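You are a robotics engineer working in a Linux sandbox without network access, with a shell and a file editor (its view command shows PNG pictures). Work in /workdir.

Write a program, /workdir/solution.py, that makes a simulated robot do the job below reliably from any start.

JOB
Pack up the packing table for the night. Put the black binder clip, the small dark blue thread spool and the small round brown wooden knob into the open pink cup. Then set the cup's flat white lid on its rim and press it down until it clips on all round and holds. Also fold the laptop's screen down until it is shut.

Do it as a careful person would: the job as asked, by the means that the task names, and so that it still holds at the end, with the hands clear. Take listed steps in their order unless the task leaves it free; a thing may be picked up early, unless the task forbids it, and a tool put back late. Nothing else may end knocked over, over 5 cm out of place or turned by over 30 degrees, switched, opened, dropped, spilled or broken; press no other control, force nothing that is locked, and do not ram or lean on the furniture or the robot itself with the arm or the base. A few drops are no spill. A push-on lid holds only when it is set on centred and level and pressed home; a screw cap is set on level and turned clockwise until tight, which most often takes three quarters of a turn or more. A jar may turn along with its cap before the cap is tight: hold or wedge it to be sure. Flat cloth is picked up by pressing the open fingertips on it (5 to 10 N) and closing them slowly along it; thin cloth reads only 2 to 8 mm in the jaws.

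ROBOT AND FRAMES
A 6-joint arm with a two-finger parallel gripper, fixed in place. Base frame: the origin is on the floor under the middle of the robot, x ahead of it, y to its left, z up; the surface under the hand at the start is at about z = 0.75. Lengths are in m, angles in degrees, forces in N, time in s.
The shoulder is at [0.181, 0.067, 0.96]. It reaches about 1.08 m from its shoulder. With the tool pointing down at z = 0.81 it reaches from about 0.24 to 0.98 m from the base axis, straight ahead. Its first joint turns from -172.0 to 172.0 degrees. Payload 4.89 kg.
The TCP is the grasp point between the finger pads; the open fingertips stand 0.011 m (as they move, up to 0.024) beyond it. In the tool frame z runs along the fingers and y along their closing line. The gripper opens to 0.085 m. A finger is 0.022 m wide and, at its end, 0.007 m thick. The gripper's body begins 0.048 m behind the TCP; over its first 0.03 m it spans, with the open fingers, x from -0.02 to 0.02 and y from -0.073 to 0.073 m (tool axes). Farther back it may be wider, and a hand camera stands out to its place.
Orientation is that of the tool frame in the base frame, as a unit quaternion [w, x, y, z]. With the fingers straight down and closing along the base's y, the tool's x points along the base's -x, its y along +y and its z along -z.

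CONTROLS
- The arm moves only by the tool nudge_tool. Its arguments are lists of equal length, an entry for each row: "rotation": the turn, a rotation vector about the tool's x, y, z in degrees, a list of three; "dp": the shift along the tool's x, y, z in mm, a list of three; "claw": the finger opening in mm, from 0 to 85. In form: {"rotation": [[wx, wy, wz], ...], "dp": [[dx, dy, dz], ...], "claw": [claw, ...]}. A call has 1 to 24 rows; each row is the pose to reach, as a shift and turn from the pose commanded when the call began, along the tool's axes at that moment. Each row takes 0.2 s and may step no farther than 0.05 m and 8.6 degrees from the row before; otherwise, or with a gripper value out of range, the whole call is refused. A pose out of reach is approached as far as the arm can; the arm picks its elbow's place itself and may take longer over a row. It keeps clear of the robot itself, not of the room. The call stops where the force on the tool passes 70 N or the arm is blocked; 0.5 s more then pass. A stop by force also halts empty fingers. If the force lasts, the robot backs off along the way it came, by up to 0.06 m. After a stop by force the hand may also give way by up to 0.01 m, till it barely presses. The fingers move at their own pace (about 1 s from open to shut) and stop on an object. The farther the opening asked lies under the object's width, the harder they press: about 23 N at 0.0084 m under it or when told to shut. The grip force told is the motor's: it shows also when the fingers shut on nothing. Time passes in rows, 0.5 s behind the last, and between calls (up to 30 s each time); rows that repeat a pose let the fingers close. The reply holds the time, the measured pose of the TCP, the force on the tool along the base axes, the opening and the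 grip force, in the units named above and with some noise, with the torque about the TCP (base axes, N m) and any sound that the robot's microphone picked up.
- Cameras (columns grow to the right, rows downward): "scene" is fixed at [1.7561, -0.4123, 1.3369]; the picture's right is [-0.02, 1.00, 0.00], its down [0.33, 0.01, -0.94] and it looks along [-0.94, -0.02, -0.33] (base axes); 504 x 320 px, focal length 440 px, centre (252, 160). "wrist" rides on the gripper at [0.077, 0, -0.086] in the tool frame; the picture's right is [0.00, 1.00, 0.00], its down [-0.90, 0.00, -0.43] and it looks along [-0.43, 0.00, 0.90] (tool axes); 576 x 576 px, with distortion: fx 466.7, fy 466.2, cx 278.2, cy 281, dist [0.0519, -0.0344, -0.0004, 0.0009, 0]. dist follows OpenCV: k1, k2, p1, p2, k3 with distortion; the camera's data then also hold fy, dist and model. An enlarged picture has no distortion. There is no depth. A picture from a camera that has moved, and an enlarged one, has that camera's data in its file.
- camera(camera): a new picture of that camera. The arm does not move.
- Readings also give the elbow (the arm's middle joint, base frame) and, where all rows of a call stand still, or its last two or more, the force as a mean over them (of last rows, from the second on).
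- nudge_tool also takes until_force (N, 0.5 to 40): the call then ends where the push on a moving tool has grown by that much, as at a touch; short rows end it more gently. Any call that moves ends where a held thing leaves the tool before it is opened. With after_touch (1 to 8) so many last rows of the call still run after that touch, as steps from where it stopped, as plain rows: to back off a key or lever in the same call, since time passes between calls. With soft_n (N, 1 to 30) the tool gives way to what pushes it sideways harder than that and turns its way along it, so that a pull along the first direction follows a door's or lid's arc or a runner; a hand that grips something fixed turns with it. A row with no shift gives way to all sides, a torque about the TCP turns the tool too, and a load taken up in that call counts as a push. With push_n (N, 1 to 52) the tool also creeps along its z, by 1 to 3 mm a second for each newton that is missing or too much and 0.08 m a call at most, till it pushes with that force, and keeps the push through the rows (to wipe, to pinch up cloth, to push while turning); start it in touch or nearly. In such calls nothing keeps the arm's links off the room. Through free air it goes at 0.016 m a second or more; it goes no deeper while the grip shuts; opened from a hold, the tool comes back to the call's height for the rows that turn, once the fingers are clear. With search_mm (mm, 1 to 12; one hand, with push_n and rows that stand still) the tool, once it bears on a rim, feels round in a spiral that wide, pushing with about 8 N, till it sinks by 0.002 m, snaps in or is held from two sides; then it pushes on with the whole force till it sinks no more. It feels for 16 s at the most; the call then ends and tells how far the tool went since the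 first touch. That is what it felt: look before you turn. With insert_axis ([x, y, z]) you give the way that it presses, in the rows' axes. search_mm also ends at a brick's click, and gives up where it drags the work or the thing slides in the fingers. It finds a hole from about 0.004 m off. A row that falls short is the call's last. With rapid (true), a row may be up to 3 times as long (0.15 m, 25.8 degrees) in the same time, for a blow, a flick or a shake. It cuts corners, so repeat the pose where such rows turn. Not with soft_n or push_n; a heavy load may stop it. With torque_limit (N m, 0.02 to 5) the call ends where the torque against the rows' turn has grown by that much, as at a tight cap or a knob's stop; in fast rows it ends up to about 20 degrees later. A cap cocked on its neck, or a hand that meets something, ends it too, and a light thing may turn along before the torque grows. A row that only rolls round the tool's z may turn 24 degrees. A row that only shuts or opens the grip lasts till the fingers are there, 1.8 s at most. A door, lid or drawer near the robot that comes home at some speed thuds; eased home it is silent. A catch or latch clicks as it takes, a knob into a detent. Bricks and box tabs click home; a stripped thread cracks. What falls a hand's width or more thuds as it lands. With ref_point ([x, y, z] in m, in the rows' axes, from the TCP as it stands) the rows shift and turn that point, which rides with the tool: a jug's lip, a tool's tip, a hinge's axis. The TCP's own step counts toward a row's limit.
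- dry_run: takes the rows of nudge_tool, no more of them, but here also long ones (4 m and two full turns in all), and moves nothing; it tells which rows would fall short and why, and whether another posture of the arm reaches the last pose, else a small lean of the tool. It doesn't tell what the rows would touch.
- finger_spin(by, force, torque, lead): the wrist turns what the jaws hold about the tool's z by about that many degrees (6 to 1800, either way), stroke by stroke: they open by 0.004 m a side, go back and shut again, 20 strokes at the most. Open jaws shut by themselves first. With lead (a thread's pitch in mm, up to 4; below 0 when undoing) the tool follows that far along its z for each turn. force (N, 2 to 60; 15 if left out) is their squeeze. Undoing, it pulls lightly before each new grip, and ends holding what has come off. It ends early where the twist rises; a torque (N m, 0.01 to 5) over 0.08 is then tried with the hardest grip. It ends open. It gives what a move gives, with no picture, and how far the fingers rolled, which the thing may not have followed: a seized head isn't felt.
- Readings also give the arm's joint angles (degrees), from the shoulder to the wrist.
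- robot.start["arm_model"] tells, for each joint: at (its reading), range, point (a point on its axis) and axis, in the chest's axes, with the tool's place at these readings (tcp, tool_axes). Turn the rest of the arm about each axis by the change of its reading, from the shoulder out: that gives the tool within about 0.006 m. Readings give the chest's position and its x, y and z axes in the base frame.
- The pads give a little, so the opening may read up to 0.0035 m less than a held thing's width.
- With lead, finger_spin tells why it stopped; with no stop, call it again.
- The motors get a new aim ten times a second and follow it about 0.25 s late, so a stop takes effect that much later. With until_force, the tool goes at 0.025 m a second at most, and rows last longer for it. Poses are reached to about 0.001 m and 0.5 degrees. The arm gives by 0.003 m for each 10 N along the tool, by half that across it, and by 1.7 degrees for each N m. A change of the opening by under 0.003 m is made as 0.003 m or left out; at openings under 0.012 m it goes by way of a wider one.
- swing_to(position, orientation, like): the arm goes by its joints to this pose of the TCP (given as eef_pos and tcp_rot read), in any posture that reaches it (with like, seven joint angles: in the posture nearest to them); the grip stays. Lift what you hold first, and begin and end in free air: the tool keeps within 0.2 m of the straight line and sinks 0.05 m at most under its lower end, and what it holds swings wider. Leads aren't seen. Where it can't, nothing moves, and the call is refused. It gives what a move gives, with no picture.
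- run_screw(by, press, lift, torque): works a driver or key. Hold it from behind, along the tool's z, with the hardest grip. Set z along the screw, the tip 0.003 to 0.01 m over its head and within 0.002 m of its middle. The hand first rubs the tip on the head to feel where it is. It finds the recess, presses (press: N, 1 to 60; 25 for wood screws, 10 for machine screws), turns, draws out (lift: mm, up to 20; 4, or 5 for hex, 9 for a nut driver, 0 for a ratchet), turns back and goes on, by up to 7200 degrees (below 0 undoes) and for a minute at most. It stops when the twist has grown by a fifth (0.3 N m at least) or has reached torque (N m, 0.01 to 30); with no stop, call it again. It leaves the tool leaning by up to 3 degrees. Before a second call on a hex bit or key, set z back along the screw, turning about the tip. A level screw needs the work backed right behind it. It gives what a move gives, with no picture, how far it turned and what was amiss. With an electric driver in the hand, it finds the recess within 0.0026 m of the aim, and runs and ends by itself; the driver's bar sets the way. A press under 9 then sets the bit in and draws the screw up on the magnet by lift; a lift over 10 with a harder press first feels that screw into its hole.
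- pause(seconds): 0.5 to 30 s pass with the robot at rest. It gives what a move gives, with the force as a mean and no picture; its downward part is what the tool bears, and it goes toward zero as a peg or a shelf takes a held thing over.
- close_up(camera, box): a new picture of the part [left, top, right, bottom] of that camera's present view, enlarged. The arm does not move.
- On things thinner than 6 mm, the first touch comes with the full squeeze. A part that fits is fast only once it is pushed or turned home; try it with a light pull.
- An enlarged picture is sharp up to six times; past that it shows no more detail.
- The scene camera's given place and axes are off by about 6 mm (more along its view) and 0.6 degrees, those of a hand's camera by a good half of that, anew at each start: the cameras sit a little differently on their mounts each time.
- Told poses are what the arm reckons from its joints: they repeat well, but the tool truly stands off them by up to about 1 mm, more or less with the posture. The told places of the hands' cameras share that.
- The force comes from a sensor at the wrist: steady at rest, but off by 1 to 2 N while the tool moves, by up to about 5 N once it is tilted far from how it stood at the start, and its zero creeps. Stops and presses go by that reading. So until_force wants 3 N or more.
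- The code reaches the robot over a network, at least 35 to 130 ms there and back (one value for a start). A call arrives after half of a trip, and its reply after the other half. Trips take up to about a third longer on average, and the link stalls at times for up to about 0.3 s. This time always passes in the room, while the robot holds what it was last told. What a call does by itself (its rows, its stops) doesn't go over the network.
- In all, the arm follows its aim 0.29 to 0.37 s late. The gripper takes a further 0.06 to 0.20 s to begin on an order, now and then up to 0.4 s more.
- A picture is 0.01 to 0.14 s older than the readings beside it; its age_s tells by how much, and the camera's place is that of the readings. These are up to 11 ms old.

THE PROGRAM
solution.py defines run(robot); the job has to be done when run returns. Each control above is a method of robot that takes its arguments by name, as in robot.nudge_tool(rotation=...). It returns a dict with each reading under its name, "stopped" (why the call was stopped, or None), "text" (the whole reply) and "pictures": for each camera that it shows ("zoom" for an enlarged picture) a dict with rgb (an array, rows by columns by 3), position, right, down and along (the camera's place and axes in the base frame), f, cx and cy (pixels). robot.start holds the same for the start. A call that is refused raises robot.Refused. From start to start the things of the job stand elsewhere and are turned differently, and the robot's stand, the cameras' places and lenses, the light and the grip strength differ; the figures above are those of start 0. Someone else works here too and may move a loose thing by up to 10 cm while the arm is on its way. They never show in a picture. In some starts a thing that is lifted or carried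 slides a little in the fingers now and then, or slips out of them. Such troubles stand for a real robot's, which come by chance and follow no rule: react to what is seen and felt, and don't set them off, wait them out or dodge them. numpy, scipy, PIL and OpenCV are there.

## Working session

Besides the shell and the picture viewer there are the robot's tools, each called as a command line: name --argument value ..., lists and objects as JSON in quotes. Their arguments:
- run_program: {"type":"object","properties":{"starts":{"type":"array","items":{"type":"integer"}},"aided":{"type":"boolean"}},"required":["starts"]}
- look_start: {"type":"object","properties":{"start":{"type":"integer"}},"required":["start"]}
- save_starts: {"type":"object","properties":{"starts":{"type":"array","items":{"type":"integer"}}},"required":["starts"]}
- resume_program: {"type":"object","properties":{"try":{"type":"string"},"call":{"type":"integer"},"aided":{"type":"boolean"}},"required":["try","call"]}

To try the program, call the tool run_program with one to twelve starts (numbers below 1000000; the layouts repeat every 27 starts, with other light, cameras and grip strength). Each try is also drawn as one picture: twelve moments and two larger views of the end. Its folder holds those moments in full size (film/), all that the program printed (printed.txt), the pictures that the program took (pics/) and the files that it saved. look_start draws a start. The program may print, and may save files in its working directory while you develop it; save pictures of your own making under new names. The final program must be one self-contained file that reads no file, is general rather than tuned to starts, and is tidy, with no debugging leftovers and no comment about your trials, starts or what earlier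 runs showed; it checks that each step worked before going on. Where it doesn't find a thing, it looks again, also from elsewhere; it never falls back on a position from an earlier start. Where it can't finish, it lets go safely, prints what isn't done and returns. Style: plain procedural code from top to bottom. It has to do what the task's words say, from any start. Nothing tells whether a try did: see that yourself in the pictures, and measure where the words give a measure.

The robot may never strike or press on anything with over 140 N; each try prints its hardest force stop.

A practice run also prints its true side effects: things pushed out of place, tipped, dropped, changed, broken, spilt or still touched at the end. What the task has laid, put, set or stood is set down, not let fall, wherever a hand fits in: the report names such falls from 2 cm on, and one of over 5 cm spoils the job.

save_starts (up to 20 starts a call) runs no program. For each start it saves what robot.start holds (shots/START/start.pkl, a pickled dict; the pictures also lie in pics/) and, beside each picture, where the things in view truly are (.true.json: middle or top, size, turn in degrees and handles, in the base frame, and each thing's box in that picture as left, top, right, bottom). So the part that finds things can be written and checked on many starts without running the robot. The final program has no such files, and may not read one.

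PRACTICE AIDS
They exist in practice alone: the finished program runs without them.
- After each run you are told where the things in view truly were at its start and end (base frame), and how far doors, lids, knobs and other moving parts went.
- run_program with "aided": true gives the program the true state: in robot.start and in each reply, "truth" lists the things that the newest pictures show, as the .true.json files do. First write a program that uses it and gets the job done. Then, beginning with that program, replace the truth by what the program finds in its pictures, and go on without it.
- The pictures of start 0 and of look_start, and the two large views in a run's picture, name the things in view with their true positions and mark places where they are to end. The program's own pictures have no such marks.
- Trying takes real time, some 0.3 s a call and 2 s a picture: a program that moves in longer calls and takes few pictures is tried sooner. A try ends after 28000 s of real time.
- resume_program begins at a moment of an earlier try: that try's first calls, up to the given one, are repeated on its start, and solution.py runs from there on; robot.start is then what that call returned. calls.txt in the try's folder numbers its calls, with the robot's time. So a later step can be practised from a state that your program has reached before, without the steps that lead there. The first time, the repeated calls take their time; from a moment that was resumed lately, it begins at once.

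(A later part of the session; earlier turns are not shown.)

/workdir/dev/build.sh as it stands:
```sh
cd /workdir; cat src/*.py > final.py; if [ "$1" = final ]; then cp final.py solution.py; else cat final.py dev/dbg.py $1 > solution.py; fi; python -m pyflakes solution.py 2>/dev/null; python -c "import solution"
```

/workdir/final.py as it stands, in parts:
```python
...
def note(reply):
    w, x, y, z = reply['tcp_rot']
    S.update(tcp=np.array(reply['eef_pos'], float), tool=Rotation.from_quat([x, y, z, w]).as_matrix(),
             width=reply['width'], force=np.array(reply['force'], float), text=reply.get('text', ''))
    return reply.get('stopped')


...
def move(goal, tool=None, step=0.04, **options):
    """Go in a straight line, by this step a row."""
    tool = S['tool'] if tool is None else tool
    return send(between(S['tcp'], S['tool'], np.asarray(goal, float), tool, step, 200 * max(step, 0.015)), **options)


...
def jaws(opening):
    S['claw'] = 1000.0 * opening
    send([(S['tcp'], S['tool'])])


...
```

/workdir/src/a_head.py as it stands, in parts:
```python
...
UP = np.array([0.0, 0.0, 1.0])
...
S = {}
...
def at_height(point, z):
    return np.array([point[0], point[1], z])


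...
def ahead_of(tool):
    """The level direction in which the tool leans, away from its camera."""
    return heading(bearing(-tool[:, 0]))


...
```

View /tmp/m.png

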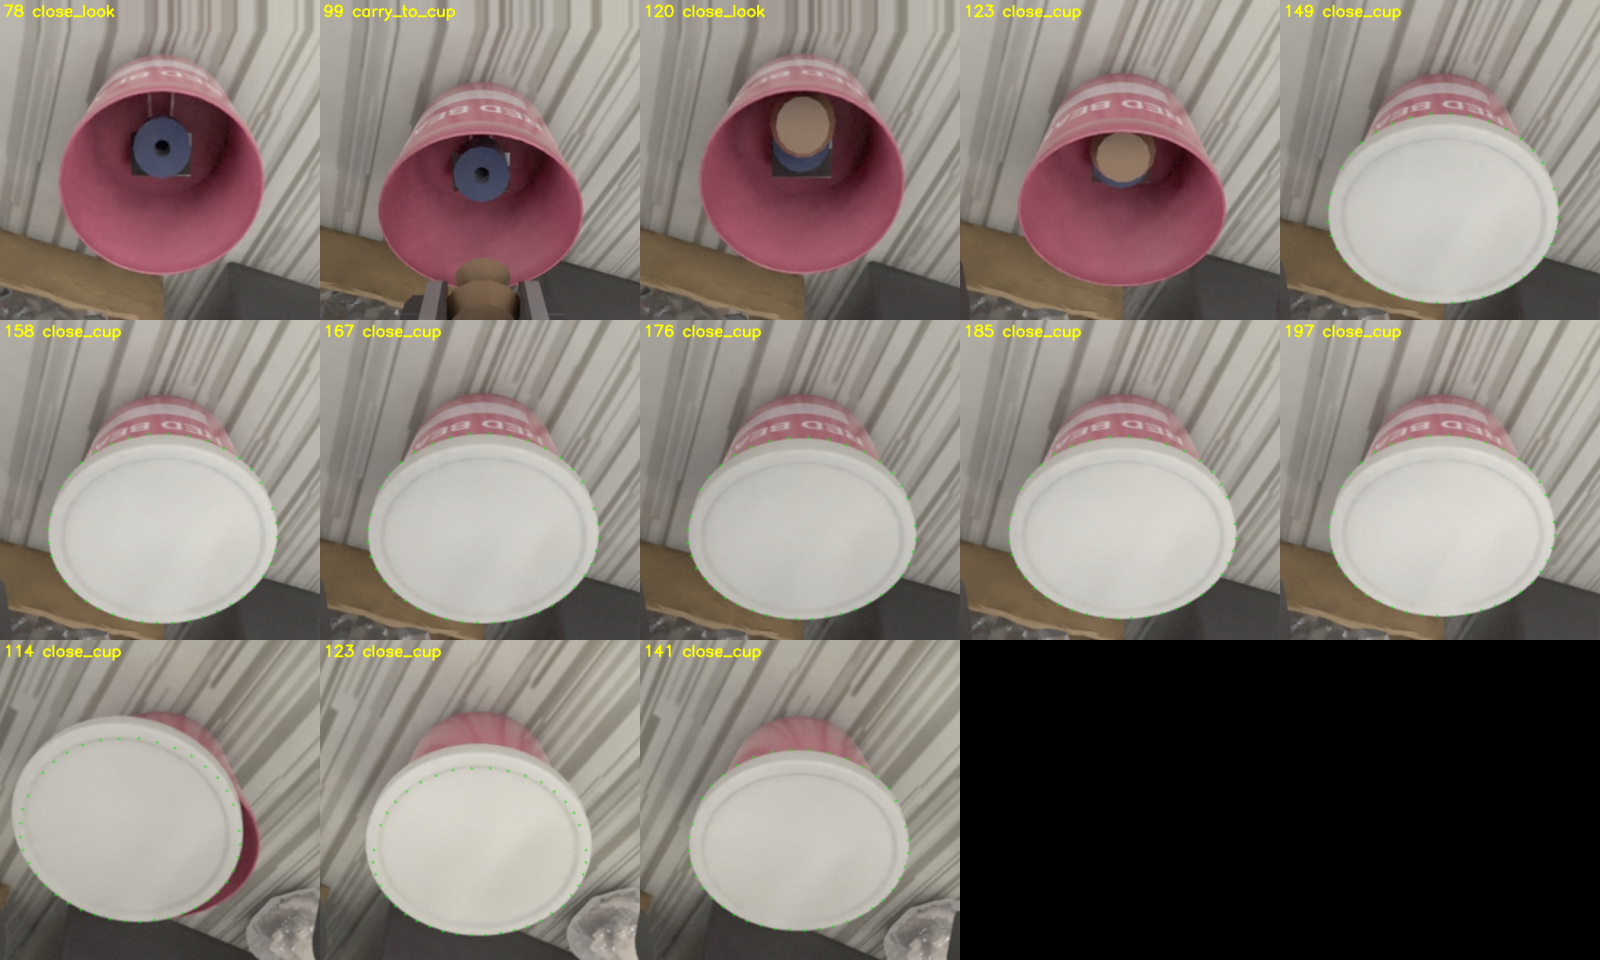

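```bash
cd /workdir && sed -n '100,118p' runs/024_start33/calls.txt | tr '\n' ';'; cat > dev/x_rel.py <<'E'
def _lid(tag):
    r=S['robot']._r.camera(camera='wrist'); T={t['name']:t for t in r['truth']}
    L=T['lid']; c=np.array(T['dessert cup']['centre']); d=np.array(L['centre'])-at_height(c,0.75); a=ahead_of(S['tool'])
    print(tag,'ahead %.0f side %.0f z %.0f'%(1000*d@a,1000*d@np.cross(UP,a),1000*d[2]),'tilt',L['tilt'],'yaw',L['yaw'],'cup',c[:2],'w',S['width'])
def _run(robot):
    S.clear()
    S.update(robot=robot, claw=77.0, mount=np.zeros(8), at={}, fallen=set(), laptop=None, room=np.ones((1, 1)), handles_ahead=1,camera_place=0)
    note(robot.start); _lid('start')
    jaws(0.085); _lid('open')
    move(S['tcp'] - 0.008 * ahead_of(S['tool']), None, 0.004); _lid('back')
    move(S['tcp'] + 0.01 * UP, None, 0.02); _lid('up1')
    move(S['tcp'] + 0.05 * UP, None, 0.02); _lid('up2')
E
sh dev/build.sh dev/x_rel.py
```

```text
100 181.6 s nudge_tool;101 183.6 s nudge_tool;102 184.6 s nudge_tool;103 184.8 s camera;104 185.9 s nudge_tool;105 186.9 s nudge_tool;106 187.9 s nudge_tool;107 191.3 s nudge_tool;108 193.3 s nudge_tool;109 194.6 s nudge_tool;110 195.8 s nudge_tool;111 197.4 s nudge_tool;112 199.1 s nudge_tool;113 200.1 s nudge_tool;114 200.2 s camera;115 202.4 s nudge_tool;116 203.4 s nudge_tool;117 206.2 s nudge_tool;118 210.7 s nudge_tool;
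```

```bash
cd /workdir && ls src dev && wc -l src/*.py && cat src/a_head.py src/b_cam.py
```

```text
dev:
build.sh
data.py
dbg.py
e1.py
e10.py
e11.py
e12.py
e13.py
e2.py
e3.py
e4.py
e5.py
e6.py
e7.py
e8.py
e9.py
lib.py
mont.py
mounts.pkl
mounts8.pkl
off.py
t1.py
t10.py
t11.py
t12.py
t13.py
t14.py
t15.py
t16.py
t17.py
t18.py
t19.py
t2.py
t20.py
t21.py
t22.py
t23.py
t24.py
t25.py
t26.py
t27.py
t28.py
t3.py
t4.py
t5.py
t6.py
t7.py
t8.py
t9.py
v1.py
v2.py
v3.py
v4.py
x_lap.py
x_lid.py
x_rel.py

src:
a_head.py
b_cam.py
c_find.py
d_move.py
e_items.py
f_lid.py
g_laptop.py
z_run.py
   88 src/a_head.py
  125 src/b_cam.py
  320 src/c_find.py
  268 src/d_move.py
  170 src/e_items.py
  196 src/f_lid.py
   93 src/g_laptop.py
   32 src/z_run.py
 1292 total
"""Pack the table: clip, spool and knob into the cup, lid on, laptop shut."""
from itertools import product

import cv2
import numpy as np
from scipy.optimize import differential_evolution, least_squares
from scipy.spatial.transform import Rotation

# Sizes of the things, in metres.
TABLE_Z = 0.75
CUP_R, FOOT_R, RIM_Z = 0.045, 0.0372, 0.819
LID_R, LID_H, LID_FACET = 0.049, 0.0094, 22.5
LAPTOP_W, LAPTOP_D, DECK_Z, HINGE_Z = 0.32, 0.22, 0.764, 0.767
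RADIUS = {'clip': 0.018, 'spool': 0.0135, 'knob': 0.014, 'cup': CUP_R, 'lid': LID_R}
HEIGHT = {'clip': 0.017, 'spool': 0.030, 'knob': 0.024, 'cup': RIM_Z - TABLE_Z, 'lid': LID_H}
CLIP_PROFILE = ((-0.010, 0.0), (-0.008, 0.016), (0.005, 0.0125), (0.010, 0.002))
UP = np.array([0.0, 0.0, 1.0])

# Where the arm's first two joints meet.
SHOULDER = np.array([0.06, 0.0, 0.96])

# Poses to look over the table from: x, y, z, yaw, lean.
STATIONS = ((0.42, 0.0, 1.2, 0, -12), (0.36, -0.33, 1.2, 0, -8), (0.62, -0.42, 1.2, 0, -20),
            (0.38, -0.66, 1.2, -15, -8), (0.38, -0.66, 1.2, -80, 0),
            (0.40, -0.64, 1.06, -130, -10), (0.40, -0.64, 1.06, -60, -10), (0.40, -0.64, 1.06, 20, -10))
MORE_STATIONS = ((0.45, 0.15, 1.12, -90, 0), (0.45, -0.15, 1.12, 70, 0), (0.36, -0.1, 1.08, -20, 0),
                 (0.36, -0.42, 1.02, 0, 15), (0.34, -0.8, 1.1, -45, 0), (0.52, -0.7, 1.12, -70, 0))
MAP_LOW, MAP_HIGH, MAP_CELL = (0.1, -1.2), (1.0, 0.45), 0.005

# The least score of a sighting that is believed.
SURE = {'clip': 0.76, 'spool': 0.5, 'knob': 0.68, 'cup': 0.5, 'lid': 0.55}

# For the small things: the jaws' opening, the distance to look from, the fingertips' height
# over the table, and the spots to try in the cup, ahead of its axis (the clip's: towards its handles).
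OPENING, HOVER = 0.058, 0.11
GRIP_HEIGHT = {'clip': 0.006, 'spool': 0.014, 'knob': 0.010}
CUP_SPOTS = {'clip': (-0.008, -0.016, 0.004), 'spool': (0.013, -0.013, 0.0), 'knob': (-0.013, 0.013, 0.0)}

# The hand on the lid: its lean, how high on the skirt its corners bite, how far ahead the lid's middle lies.
LID_LEAN, LID_PINCH, LID_AHEAD = 8, 0.006, 0.0355

# The hand on the laptop's screen: the fingertips' distance from the hinge, and their twist.
PINCH_RADIUS, PINCH_TWIST = 0.158, 12

# The robot, its latest readings and what is known of the table.
S = {}


def heading(yaw):
    return np.array([np.cos(np.radians(yaw)), np.sin(np.radians(yaw)), 0.0])


def bearing(vector):
    return np.degrees(np.arctan2(vector[1], vector[0]))


def at_height(point, z):
    return np.array([point[0], point[1], z])


def apart(a, b):
    return np.hypot(a[0] - b[0], a[1] - b[1])


def circle(count):
    angles = 2 * np.pi * np.arange(count) / count
    return np.column_stack([np.cos(angles), np.sin(angles), np.zeros(count)])


def tip_length(width):
    """How far the fingertips stand beyond the TCP at this opening."""
    return np.sqrt(0.0575 ** 2 - (0.037 - (0.0853 - width) / 2) ** 2) - 0.033


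def tool_axes(yaw, lean=0.0, roll=0.0):
    """Fingers down and leaning towards the heading yaw; the camera is on the opposite side."""
    return Rotation.from_euler('ZYX', [yaw, -lean, roll], degrees=True).as_matrix() @ np.diag([-1.0, 1.0, -1.0])


def ahead_of(tool):
    """The level direction in which the tool leans, away from its camera."""
    return heading(bearing(-tool[:, 0]))


def lean_of(tool):
    return np.degrees(np.arcsin(abs(tool[2, 0])))


# ---------------------------------------------------------------- pictures

def tones(rgb):
    """Log brightness, red over green and green over blue, against the table's white."""
    logs = np.log(cv2.GaussianBlur(rgb.astype(np.float32), (0, 0), 0.8) + 6)
    bright = logs.mean(axis=2)
    sound = rgb.max(axis=2) < 245
    white = np.median(logs[sound & (bright >= np.percentile(bright[sound], 65))], axis=0)
    cast = S.setdefault('cast', white - white.mean())
    logs = logs - cast - white.mean()
    return logs.mean(axis=2), logs[..., 0] - logs[..., 1], logs[..., 1] - logs[..., 2]


def mounted(view, mount):
    """The view with the camera's corrections applied: turn and shift on its mount, tilt to the table."""
    axes = view['told_axes']
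    tilt = Rotation.from_rotvec([mount[6], mount[7], 0]).as_matrix()
    return dict(view, axes=tilt @ axes @ Rotation.from_rotvec(mount[:3]).as_matrix(),
                eye=view['told_eye'] + axes @ mount[3:6])


def make_view(picture, tcp, tool, width):
    axes = np.column_stack([picture['right'], picture['down'], picture['along']])
    view = {'told_axes': Rotation.from_matrix(axes).as_matrix(),
            'told_eye': tcp + tool @ S['camera_place'],
            'lens': np.array([[picture['f'], 0, picture['cx']],
                              [0, picture['fy'], picture['cy']], [0, 0, 1]]),
            'dist': np.array(picture['dist'], float)}
    view['bright'], view['red'], view['yellow'] = tones(picture['rgb'])
    view = mounted(view, S['mount'])
    view['open'] = np.ones(view['bright'].shape, np.uint8)
    half, tip = width / 2, tip_length(width) + 0.005
    for side in (-1, 1):
        finger = [(sign * x, side * y, z) for sign in (-1, 1) for x, y, z in (
            (0.014, half - 0.003, tip), (0.014, half + 0.018, tip), (0.02, 0.078, -0.03),
            (0.014, half - 0.003, -0.025), (0.02, 0.0, -0.06), (0.02, 0.078, -0.06))]
        outline = cv2.convexHull(project(view, tcp + finger @ tool.T).astype(np.int32))
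        cv2.fillConvexPoly(view['open'], outline, 0)
    if width < OPENING - 0.003:
        load = list(product((-0.016, 0.016), (-half, half), (-0.03, tip + 0.008)))
        cv2.fillConvexPoly(view['open'], cv2.convexHull(project(view, tcp + load @ tool.T).astype(np.int32)), 0)
    return view


def project(view, points):
    local = (np.asarray(points, float) - view['eye']) @ view['axes']
    x, y = np.moveaxis(np.clip(local[..., :2] / np.maximum(local[..., 2:], 1e-3), -1.2, 1.2), -1, 0)
    k1, k2, p1, p2, k3 = view['dist']
    r2 = x * x + y * y
    gain = 1 + r2 * (k1 + r2 * (k2 + r2 * k3))
    bent = np.stack([x * gain + 2 * p1 * x * y + p2 * (r2 + 2 * x * x),
                     y * gain + 2 * p2 * x * y + p1 * (r2 + 2 * y * y)], axis=-1)
    return bent * np.diag(view['lens'])[:2] + view['lens'][:2, 2]


def on_plane(view, pixels, z):
    flat = cv2.undistortPoints(np.asarray(pixels, float).reshape(-1, 1, 2), view['lens'], view['dist'])
    rays = np.column_stack([flat[:, 0], np.ones(len(flat))]) @ view['axes'].T
    return view['eye'] + rays * (z - view['eye'][2]) / np.minimum(rays[:, 2:], -0.05)


def sample(image, pixels):
    """The image's values at an array of pixels; 0 outside it."""
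    grid = np.asarray(pixels, np.float32).reshape(len(pixels), -1, 2)
    return cv2.remap(image, grid, None, cv2.INTER_LINEAR).reshape(np.shape(pixels)[:-1])


def plan_grid(low, high, cell, z):
    x, y = np.meshgrid(np.arange(low[0], high[0], cell), np.arange(low[1], high[1], cell), indexing='ij')
    return np.dstack([x, y, np.full_like(x, z)])


def table_like(view):
    return (view['bright'] > -1.15) & (np.abs(view['red']) < 0.12) & (np.abs(view['yellow']) < 0.16)


def grain_matches(views):
    """Pixels at which pairs of views show the same spot of the table's grain."""
    middle = np.median([on_plane(view, view['lens'][:2, 2], TABLE_Z)[0] for view in views], axis=0)
    grid = plan_grid(middle - 0.3, middle + 0.3, 0.001, TABLE_Z)
    grains, masks, pairs = [], [], []
    for view in views:
        pixels = project(view, grid)
        plan = sample(view['bright'], pixels)
        grains.append(cv2.GaussianBlur(plan, (0, 0), 0.8) - cv2.GaussianBlur(plan, (0, 0), 4))
        mask = cv2.erode(sample(view['open'] & table_like(view), pixels), np.ones((25, 25), np.uint8))
        masks.append(np.pad(mask[27:-27, 27:-27], 27))
    for i in range(len(views)):
        for j in range(i):
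            corners = cv2.goodFeaturesToTrack(grains[i], 80, 0.002, 12, mask=masks[i] & masks[j], blockSize=9)
            first, second = [], []
            for col, row in [] if corners is None else corners[:, 0].astype(int):
                fit = cv2.matchTemplate(grains[j][row - 26:row + 27, col - 26:col + 27],
                                        grains[i][row - 12:row + 13, col - 12:col + 13], cv2.TM_CCOEFF_NORMED)
                a, b = np.unravel_index(fit.argmax(), fit.shape)
                if fit[a, b] < 0.85 or min(a, b) < 1 or max(a, b) > 27:
                    continue
                peak = fit[a - 1:a + 2, b - 1:b + 2]
                slope = np.array([peak[2, 1] - peak[0, 1], peak[1, 2] - peak[1, 0]]) / 2
                cross = (peak[2, 2] + peak[0, 0] - peak[2, 0] - peak[0, 2]) / 4
                curve = np.array([[peak[:, 1] @ [1, -2, 1], cross], [cross, peak[1] @ [1, -2, 1]]])
                if np.linalg.eigvalsh(curve).max() < -0.006:
                    shift = np.array([a, b]) - 14 - np.linalg.solve(curve, slope)
                    first.append(grid[row, col])
                    second.append(grid[row, col] + 0.001 * at_height(shift, 0))
            if first:
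                pairs.append((i, j, project(views[i], first), project(views[j], second)))
    return pairs


def calibrate(views):
    """Find how the camera truly sits: the grain has to lie alike in all views."""
    pairs = grain_matches(views)

    def misfit(mount):
        seen = [mounted(view, mount) for view in views]
        gaps = [1000 * (on_plane(seen[i], a, TABLE_Z) - on_plane(seen[j], b, TABLE_Z))[:, :2].ravel()
                for i, j, a, b in pairs]
        return np.concatenate(gaps + [mount[:6] / 0.02, mount[6:] / 0.002])

    for scale in (2.0, 0.4):
        S['mount'] = least_squares(misfit, S['mount'], loss='cauchy', f_scale=scale, x_scale=0.003).x
    return np.sum(np.abs(misfit(S['mount'])) < 0.5) > 200
```

```bash
cd /workdir && cat src/c_find.py
```

```text
# ------------------------------------------------------- finding the things

def colour_mask(view, name):
    bright, red, yellow = view['bright'], view['red'], view['yellow']
    if name == 'cup':
        mask = (red > 0.5) & (yellow < -0.1)
    elif name == 'knob':
        mask = (red > 0.15) & (red < 0.38) & (yellow > 0.08) & (yellow < 1.3 * red) & (bright > -1.5)
    elif name == 'spool':
        mask = (yellow < -0.2) & (red < 0.05) & (bright < -0.4)
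    else:
        small = cv2.resize(np.clip(128 + 60 * bright, 0, 255).astype(np.uint8), None, fx=0.25, fy=0.25)
        around = (cv2.resize(cv2.medianBlur(small, 45), bright.shape[::-1]) - 128.0) / 60
        mask = (bright < np.minimum(around, 0.1) - 0.42) & (np.abs(red) < 0.1) & (np.abs(yellow) < 0.17)
        pixels = np.dstack(np.meshgrid(*map(np.arange, small.shape[::-1]))) * 4
        table = on_plane(view, pixels, TABLE_Z)[:, 0].reshape(small.shape) > S['front_edge'] + 0.004
        mask &= cv2.resize(table.astype(np.uint8), bright.shape[::-1]) > 0
    return mask & (view['open'] > 0)


def blobs(view, name):
    """Patches of the thing's colour and size, as points at the height of its top."""
    top = TABLE_Z + (0.011 if name == 'clip' else HEIGHT[name])
    per_mm = 0.001 * view['lens'][0, 0] / (view['eye'][2] - top)
    brush = cv2.getStructuringElement(cv2.MORPH_ELLIPSE, (2 * int(2 * per_mm + 0.5) + 1,) * 2)
    mask = colour_mask(view, name).astype(np.uint8)
    masks = [mask]
    if name == 'clip':
        # Glare on the clip's top leaves only a dark border.
        masks.append(cv2.morphologyEx(mask, cv2.MORPH_CLOSE, brush, iterations=4))
    found = []
    for outline in [outline for mask in masks for outline in cv2.findContours(
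            cv2.morphologyEx(mask, cv2.MORPH_OPEN, brush), cv2.RETR_EXTERNAL, cv2.CHAIN_APPROX_NONE)[0]]:
        points = on_plane(view, outline, top)
        short, long = np.sort(cv2.minAreaRect(points[:, :2].astype(np.float32))[1]) / (2 * RADIUS[name])
        new = all(apart(points.mean(axis=0), other.mean(axis=0)) > 0.004 for other in found)
        if new and short > (0.3 if name in ('clip', 'cup') else 0.55) and 0.6 < long < 2.1:
            found.append(points)
    return found


def far_side_centre(view, points, radius):
    """The middle of a round top, from the side that faces away from the camera."""
    middle = points.mean(axis=0)
    away = heading(bearing(middle - view['eye']))
    return middle + away * (np.max((points - middle) @ away) - radius)


def table_share(view, centre):
    """How much of a ring round this place shows evenly lit table."""
    pixels = project(view, at_height(centre, TABLE_Z) + 0.036 * circle(36))
    pixels = pixels[sample(view['open'], pixels) > 0]
    if len(pixels) < 18:
        return 0.0
    bright = sample(view['bright'], pixels)
    table = (sample(table_like(view).astype(np.uint8), pixels) > 0) | (bright > 0)
    return np.mean(table & (bright > np.percentile(bright, 75) - 0.65))


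def edge_fit(views, shape, guess, sway, reaches, channel='bright', sign=1):
    """Fit a model's outline to the edges in the views.

    shape(view, values) gives points of the outline and, for each, a point just outside it.
    The channel falls outward (sign 1), rises (-1) or does either (0).
    Returns the values and the share of the outline that fits.
    """
    values, share = np.array(guess, float), 0.0
    for reach in reaches:
        steps = np.arange(-reach - 1, reach + 1.1, 0.5)
        marks, total = [], 0
        for view in views:
            points, outside = shape(view, values)
            pixels = project(view, points)
            normals = project(view, outside) - pixels
            along = np.roll(pixels, -1, axis=0) - np.roll(pixels, 1, axis=0)
            across = np.column_stack([along[:, 1], -along[:, 0]])
            normals = across * np.sign(np.sum(across * normals, axis=1, keepdims=True))
            normals /= np.linalg.norm(normals, axis=1, keepdims=True) + 1e-9
            lines = pixels[:, None] + steps[None, :, None] * normals[:, None]
            profile = sample(view[channel], lines)
            fall = profile[:, :-4] - profile[:, 4:]
            fall = sign * fall if sign else np.abs(fall)
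            best = np.clip(fall.argmax(axis=1), 1, fall.shape[1] - 2)
            before, peak, after = (fall[np.arange(len(best)), best + k] for k in (-1, 0, 1))
            offset = steps[best + 2] + 0.25 * np.clip((after - before) / (2 * peak - before - after + 1e-9), -2, 2)
            seen = sample(view['open'], lines).min(axis=1) > 0
            good = seen & (peak > 0.025) & (peak >= np.maximum(before, after))
            marks.append((view, good, (pixels + offset[:, None] * normals)[good], normals[good]))
            total += seen.sum()

        def misfit(trial):
            gaps = [np.sum((project(view, shape(view, trial)[0][good]) - edges) * normals, axis=1)
                    for view, good, edges, normals in marks]
            return np.concatenate(gaps + [(trial - guess) / sway])

        values = least_squares(misfit, values, loss='cauchy', f_scale=max(0.5, reach / 6), x_scale=sway).x
        share = np.sum(np.abs(misfit(values)[:-len(values)]) < 1.0) / max(total, 60)
    return values, share


def cup_shape(view, centre):
    """The cup's outline: its foot where its wall faces the camera, its rim elsewhere."""
    ring = circle(120)
    wall_shows = (ring - 0.12 * UP) @ (view['eye'] - centre) > CUP_R
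    points = centre + np.where(wall_shows[:, None], FOOT_R * ring - HEIGHT['cup'] * UP, (CUP_R - 0.0003) * ring)
    return points, points + 0.002 * ring


def disc_shape(view, centre):
    points = centre + (LID_R - 0.0009) * circle(120)
    return points, points + 0.002 * circle(120)


def ring_search(view, channel, radius, grid, cell, most):
    """For each place on a plan grid, how well a disc that is high in the channel fits there."""
    pixels = project(view, grid)
    plan = np.where(sample(view['open'], pixels) > 0, sample(view[channel], pixels), np.nan)
    margin = int(radius / cell) + 5
    padded = np.pad(plan, margin, constant_values=np.nan)
    score = np.zeros(plan.shape)
    for way in circle(48)[:, :2]:
        inner, outer = (np.round(margin + way * (radius + d) / cell).astype(int) for d in (-0.0035, 0.003))
        fall = (padded[inner[0]:, inner[1]:][:plan.shape[0], :plan.shape[1]]
                - padded[outer[0]:, outer[1]:][:plan.shape[0], :plan.shape[1]])
        score += np.nan_to_num(np.clip(fall / most, -1, 1)) / 48
    return score


def cup_in(view):
    """The cup is where its outline has pink inside it and none outside."""
    pink = ((view['red'] > 0.27) & (view['yellow'] < 0)).astype(np.float32)

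    def scores(centre, shifts):
        outline = cup_shape(view, centre)[0] + shifts[:, None]
        deep, inner, outer = (project(view, outline + d * circle(120)) for d in (-0.009, -0.003, 0.003))
        seen = sample(view['open'], inner) & sample(view['open'], outer)
        contrast = np.maximum(sample(pink, inner), 0.8 * sample(pink, deep)) - sample(pink, outer)
        return np.sum(seen * contrast, axis=1) / np.maximum(seen.sum(axis=1), 70)

    for points in sorted(blobs(view, 'cup'), key=len, reverse=True):
        centre = points.mean(axis=0)
        for size, cell in ((0.08, 0.004), (0.008, 0.001)):
            shifts = plan_grid((-size, -size), (size, size), cell, 0).reshape(-1, 3)
            score = scores(centre, shifts)
            centre = centre + shifts[score > score.max() - 0.02].mean(axis=0)
        if score.max() > 0.4:
            centre = edge_fit([view], cup_shape, centre, np.array([0.02, 0.02, 1e-5]), (6, 3), 'red')[0]
            return [(scores(centre, np.zeros((1, 3)))[0], centre)]
    return []


def white_disc(view, centre):
    inside = project(view, np.vstack([centre + r * circle(16) for r in (0.015, 0.035)]))
    inside = sample(view['bright'], inside)[sample(view['open'], inside) > 0]
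    return len(inside) > 12 and np.median(inside) > -0.3 and inside.std() < 0.12


def lid_in(view):
    z = TABLE_Z + LID_H - 0.0017
    middle = on_plane(view, view['lens'][:2, 2], z)[0]
    size = min(0.9 * (view['eye'][2] - z) + 0.03, 0.45)
    grid = plan_grid(middle - size, middle + size, 0.002, z)
    score = ring_search(view, 'bright', LID_R, grid, 0.002, 0.15)
    if score.max() < 0.55:
        return []
    guess = grid.reshape(-1, 3)[score.argmax()]
    centre, share = edge_fit([view], disc_shape, guess, np.array([0.02, 0.02, 1e-5]), (5, 2))
    return [(score.max(), centre)] if share > 0.45 and white_disc(view, centre) else []


def lid_axes(lid):
    """A lid's pose is the middle of its lower edge and its tilt about x and y."""
    return Rotation.from_rotvec([lid[3], lid[4], 0]).as_matrix()


def lid_shape(view, lid):
    """The lid's outline: its lower edge where its wall faces the camera, its upper edge elsewhere."""
    axes = lid_axes(lid)
    ring = circle(120) @ axes.T
    wall_shows = ring @ (view['eye'] - lid[:3]) > LID_R
    points = lid[:3] + (LID_R - 0.00125) * ring + np.outer(~wall_shows, (LID_H - 0.0005) * axes[:, 2])
    return points, points + 0.002 * ring


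def lid_on_rim(view):
    """The pose of the lid if it lies on the cup, else None."""
    cup = at_height(S['at']['cup'], RIM_Z)
    grid = plan_grid(cup - 0.06, cup + 0.06, 0.002, RIM_Z + 0.002)
    score = ring_search(view, 'bright', LID_R, grid, 0.002, 0.15)
    guess = np.append(at_height(grid.reshape(-1, 3)[score.argmax()], RIM_Z - 0.002), [0, 0])
    lid, share = edge_fit([view], lid_shape, guess, np.array([0.02, 0.02, 0.02, 0.3, 0.3]), (14, 7, 3, 2))
    return lid if share > 0.55 and lid[2] > RIM_Z - 0.015 and white_disc(view, lid[:3] + 0.008 * UP) else None


def cup_below(view):
    """Whether the cup's near wall shows where it should."""
    cup = S['at']['cup']
    ways = np.array([heading(bearing(view['eye'] - cup) + turn) for turn in range(-60, 61, 10)])
    wall = np.vstack([cup + (FOOT_R + 0.1 * z) * ways + z * UP for z in (0.005, 0.015, 0.025)])
    on, off = (np.mean(sample(view['red'], project(view, points)) > 0.25)
               for points in (wall, cup + (FOOT_R + 0.005) * ways))
    return on > 0.45 and off < 0.2


def clip_fit(view, middle):
    """Score, middle of the body and heading of the handles for a clip near this place."""
    body = np.array([(x, y, z) for y in (-0.016, 0.016) for x, z in CLIP_PROFILE])
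    wire = np.array([(x, y, 0.003) for x in np.linspace(0.017, 0.036, 8) for y in (-0.006, 0.006)])
    shifts = plan_grid((-0.007, -0.007), (0.0071, 0.0071), 0.001, 0).reshape(-1, 3)
    base = at_height(middle, TABLE_Z)
    moves = (project(view, base + shifts) - project(view, base))[:, None]
    per_mm = 0.001 * view['lens'][0, 0] / np.linalg.norm(view['eye'] - base)
    best = (-1.0, base, 0.0)
    for yaw in range(0, 360, 4):
        turn = Rotation.from_euler('z', yaw, degrees=True)
        corners = cv2.convexHull(project(view, base + turn.apply(body)).astype(np.float32))[:, 0]
        sides = np.roll(corners, -1, axis=0) - corners
        lengths = np.linalg.norm(sides, axis=1)
        ends = np.cumsum(lengths)
        stops = np.linspace(0, ends[-1], 48, endpoint=False)
        side = np.searchsorted(ends, stops, side='right')
        along = sides[side] / lengths[side, None]
        outline = corners[side] + along * (stops - ends[side] + lengths[side])[:, None] + moves
        out = 1.6 * per_mm * np.column_stack([along[:, 1], -along[:, 0]])
        contrast = sample(view['bright'], outline + out) - sample(view['bright'], outline - out)
        left, on, right = (sample(view['bright'], project(view, base + turn.apply(wire + (0, d, 0))) + moves)
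                           for d in (-0.0018, 0, 0.0018))
        ridge = np.maximum(np.minimum(on - left, on - right), np.minimum(left - on, right - on))
        score = np.clip(contrast / 0.5, -1, 1).mean(axis=1) + 0.4 * np.clip(ridge / 0.12, 0, 1).mean(axis=1)
        if score.max() > best[0]:
            best = (score.max(), base + shifts[score.argmax()], yaw)
    return best


def spot(view, name):
    """The places where this view shows the named thing, best first, as (score, place[, heading])."""
    if name == 'cup':
        return cup_in(view)
    if name == 'lid':
        return lid_in(view)
    found = []
    for points in blobs(view, name):
        middle = points.mean(axis=0)
        alone, on_laptop = table_share(view, middle), laptop_gaps(np.linspace(middle, view['eye'], 80)).min() < 0.004
        if alone < 0.45 or on_laptop or middle[0] < S['front_edge'] + 0.006:
            continue
        inside = project(view, np.vstack([middle + r * circle(12) for r in (0.004, 0.008, 0.012)]))
        red, yellow = sample(view['red'], inside), sample(view['yellow'], inside)
        if name == 'clip' and np.mean(yellow < -0.17) < 0.1:
            score, place, yaw = clip_fit(view, middle)
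            black = np.percentile(sample(view['bright'], inside), 30) < -1.4
            tumbled = name in S['fallen'] and black and alone > 0.6 and gaps(place[None], RADIUS)[0] > 0.005
            found.append((score + 0.4 * tumbled, place, yaw))
        elif name == 'spool' or name == 'knob' and np.median(red) > max(0.17, np.median(yellow) - 0.035):
            short, long = np.sort(cv2.minAreaRect(points[:, :2].astype(np.float32))[1])
            found.append((1 - abs(short / (2 * RADIUS[name]) - 1) - 0.15 * (long / short - 1),
                          far_side_centre(view, points, RADIUS[name] - (0.003 if name == 'knob' else 0.001))))
    return sorted(found, key=lambda sighting: -sighting[0])


def shows_in_cup(view, name):
    """Whether the named thing is seen inside the cup's rim."""
    rim = project(view, at_height(S['at']['cup'], RIM_Z) + (CUP_R - 0.004) * circle(32))
    inside = cv2.fillConvexPoly(np.zeros_like(view['open']), rim.astype(np.int32), 1)
    red, yellow = view['red'], view['yellow']
    mask = {'clip': (np.abs(red) < 0.2) & (np.abs(yellow) < 0.17),
            'spool': (red < 0.1) & (yellow < -0.2),
            'knob': (red > 0.12) & (red < 0.5) & (yellow > 0.05)}[name]
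    patch = cv2.morphologyEx(inside & view['open'] & mask, cv2.MORPH_OPEN, np.ones((7, 7), np.uint8))
    return patch.sum() > 0.015 * inside.sum()


def screen_way(yaw, angle):
    """From the hinge towards the top edge of the screen."""
    return heading(yaw) * np.cos(np.radians(angle)) + UP * np.sin(np.radians(angle))


def laptop_panels(laptop):
    """The corners of the keyboard and of the display; a laptop is (hinge x, hinge y, yaw, angle)."""
    side, face = heading(laptop[2] + 90), screen_way(laptop[2], laptop[3] - 90)
    return [root + np.array([a * way + b * side for a, b in ((near, -half), (far, -half), (far, half), (near, half))])
            for root, way, near, far, half in (
                (at_height(laptop, DECK_Z), heading(laptop[2]), 0.019, 0.1275, 0.144),
                (at_height(laptop, HINGE_Z) + 0.003 * face, screen_way(*laptop[2:]), 0.016, 0.2068, 0.1495))]


def laptop_shape(view, laptop):
    points, outside = [], []
    for corners in laptop_panels(laptop):
        for start, end in zip(corners, np.roll(corners, -1, axis=0)):
            points.append(np.linspace(start, end, 26)[1:-1])
            outside.append(points[-1] + 0.02 * ((start + end) / 2 - corners.mean(axis=0)))
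    return np.vstack(points), np.vstack(outside)


def laptop_in(view):
    """The open laptop that this view shows from above its keys, or None."""
    bright = cv2.GaussianBlur(view['bright'], (0, 0), 2.5)
    grey = (np.abs(view['red']) < 0.15) & (np.abs(view['yellow']) < 0.25)
    worths = [(np.where(grey & shade, 1, -1) * view['open'])[::4, ::4]
              for shade in ((bright < -0.58) & (bright > -1.6), bright < -1.4)]
    middle = on_plane(view, view['lens'][:2, 2], DECK_Z)[0]

    def mismatch(laptop):
        total = 0
        for worth, pixels in zip(worths, project(view, laptop_panels(laptop))):
            mask = cv2.fillConvexPoly(np.zeros(worth.shape, np.uint8), np.int32(pixels * 4), 1, shift=4)
            total -= worth[mask > 0].sum()
        return total

    bounds = [(middle[0] - 0.25, middle[0] + 0.25), (middle[1] - 0.25, middle[1] + 0.25), (-90, 90), (85, 140)]
    for seed in range(3):
        rough = differential_evolution(mismatch, bounds, strategy='rand1bin', popsize=12, tol=0.002,
                                       maxiter=150, seed=seed, polish=False).x
        laptop, share = edge_fit([view], laptop_shape, rough, np.array([0.02, 0.02, 5, 10]), (6, 3, 2), sign=-1)
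        if share > 0.5:
            return laptop
    return None
```

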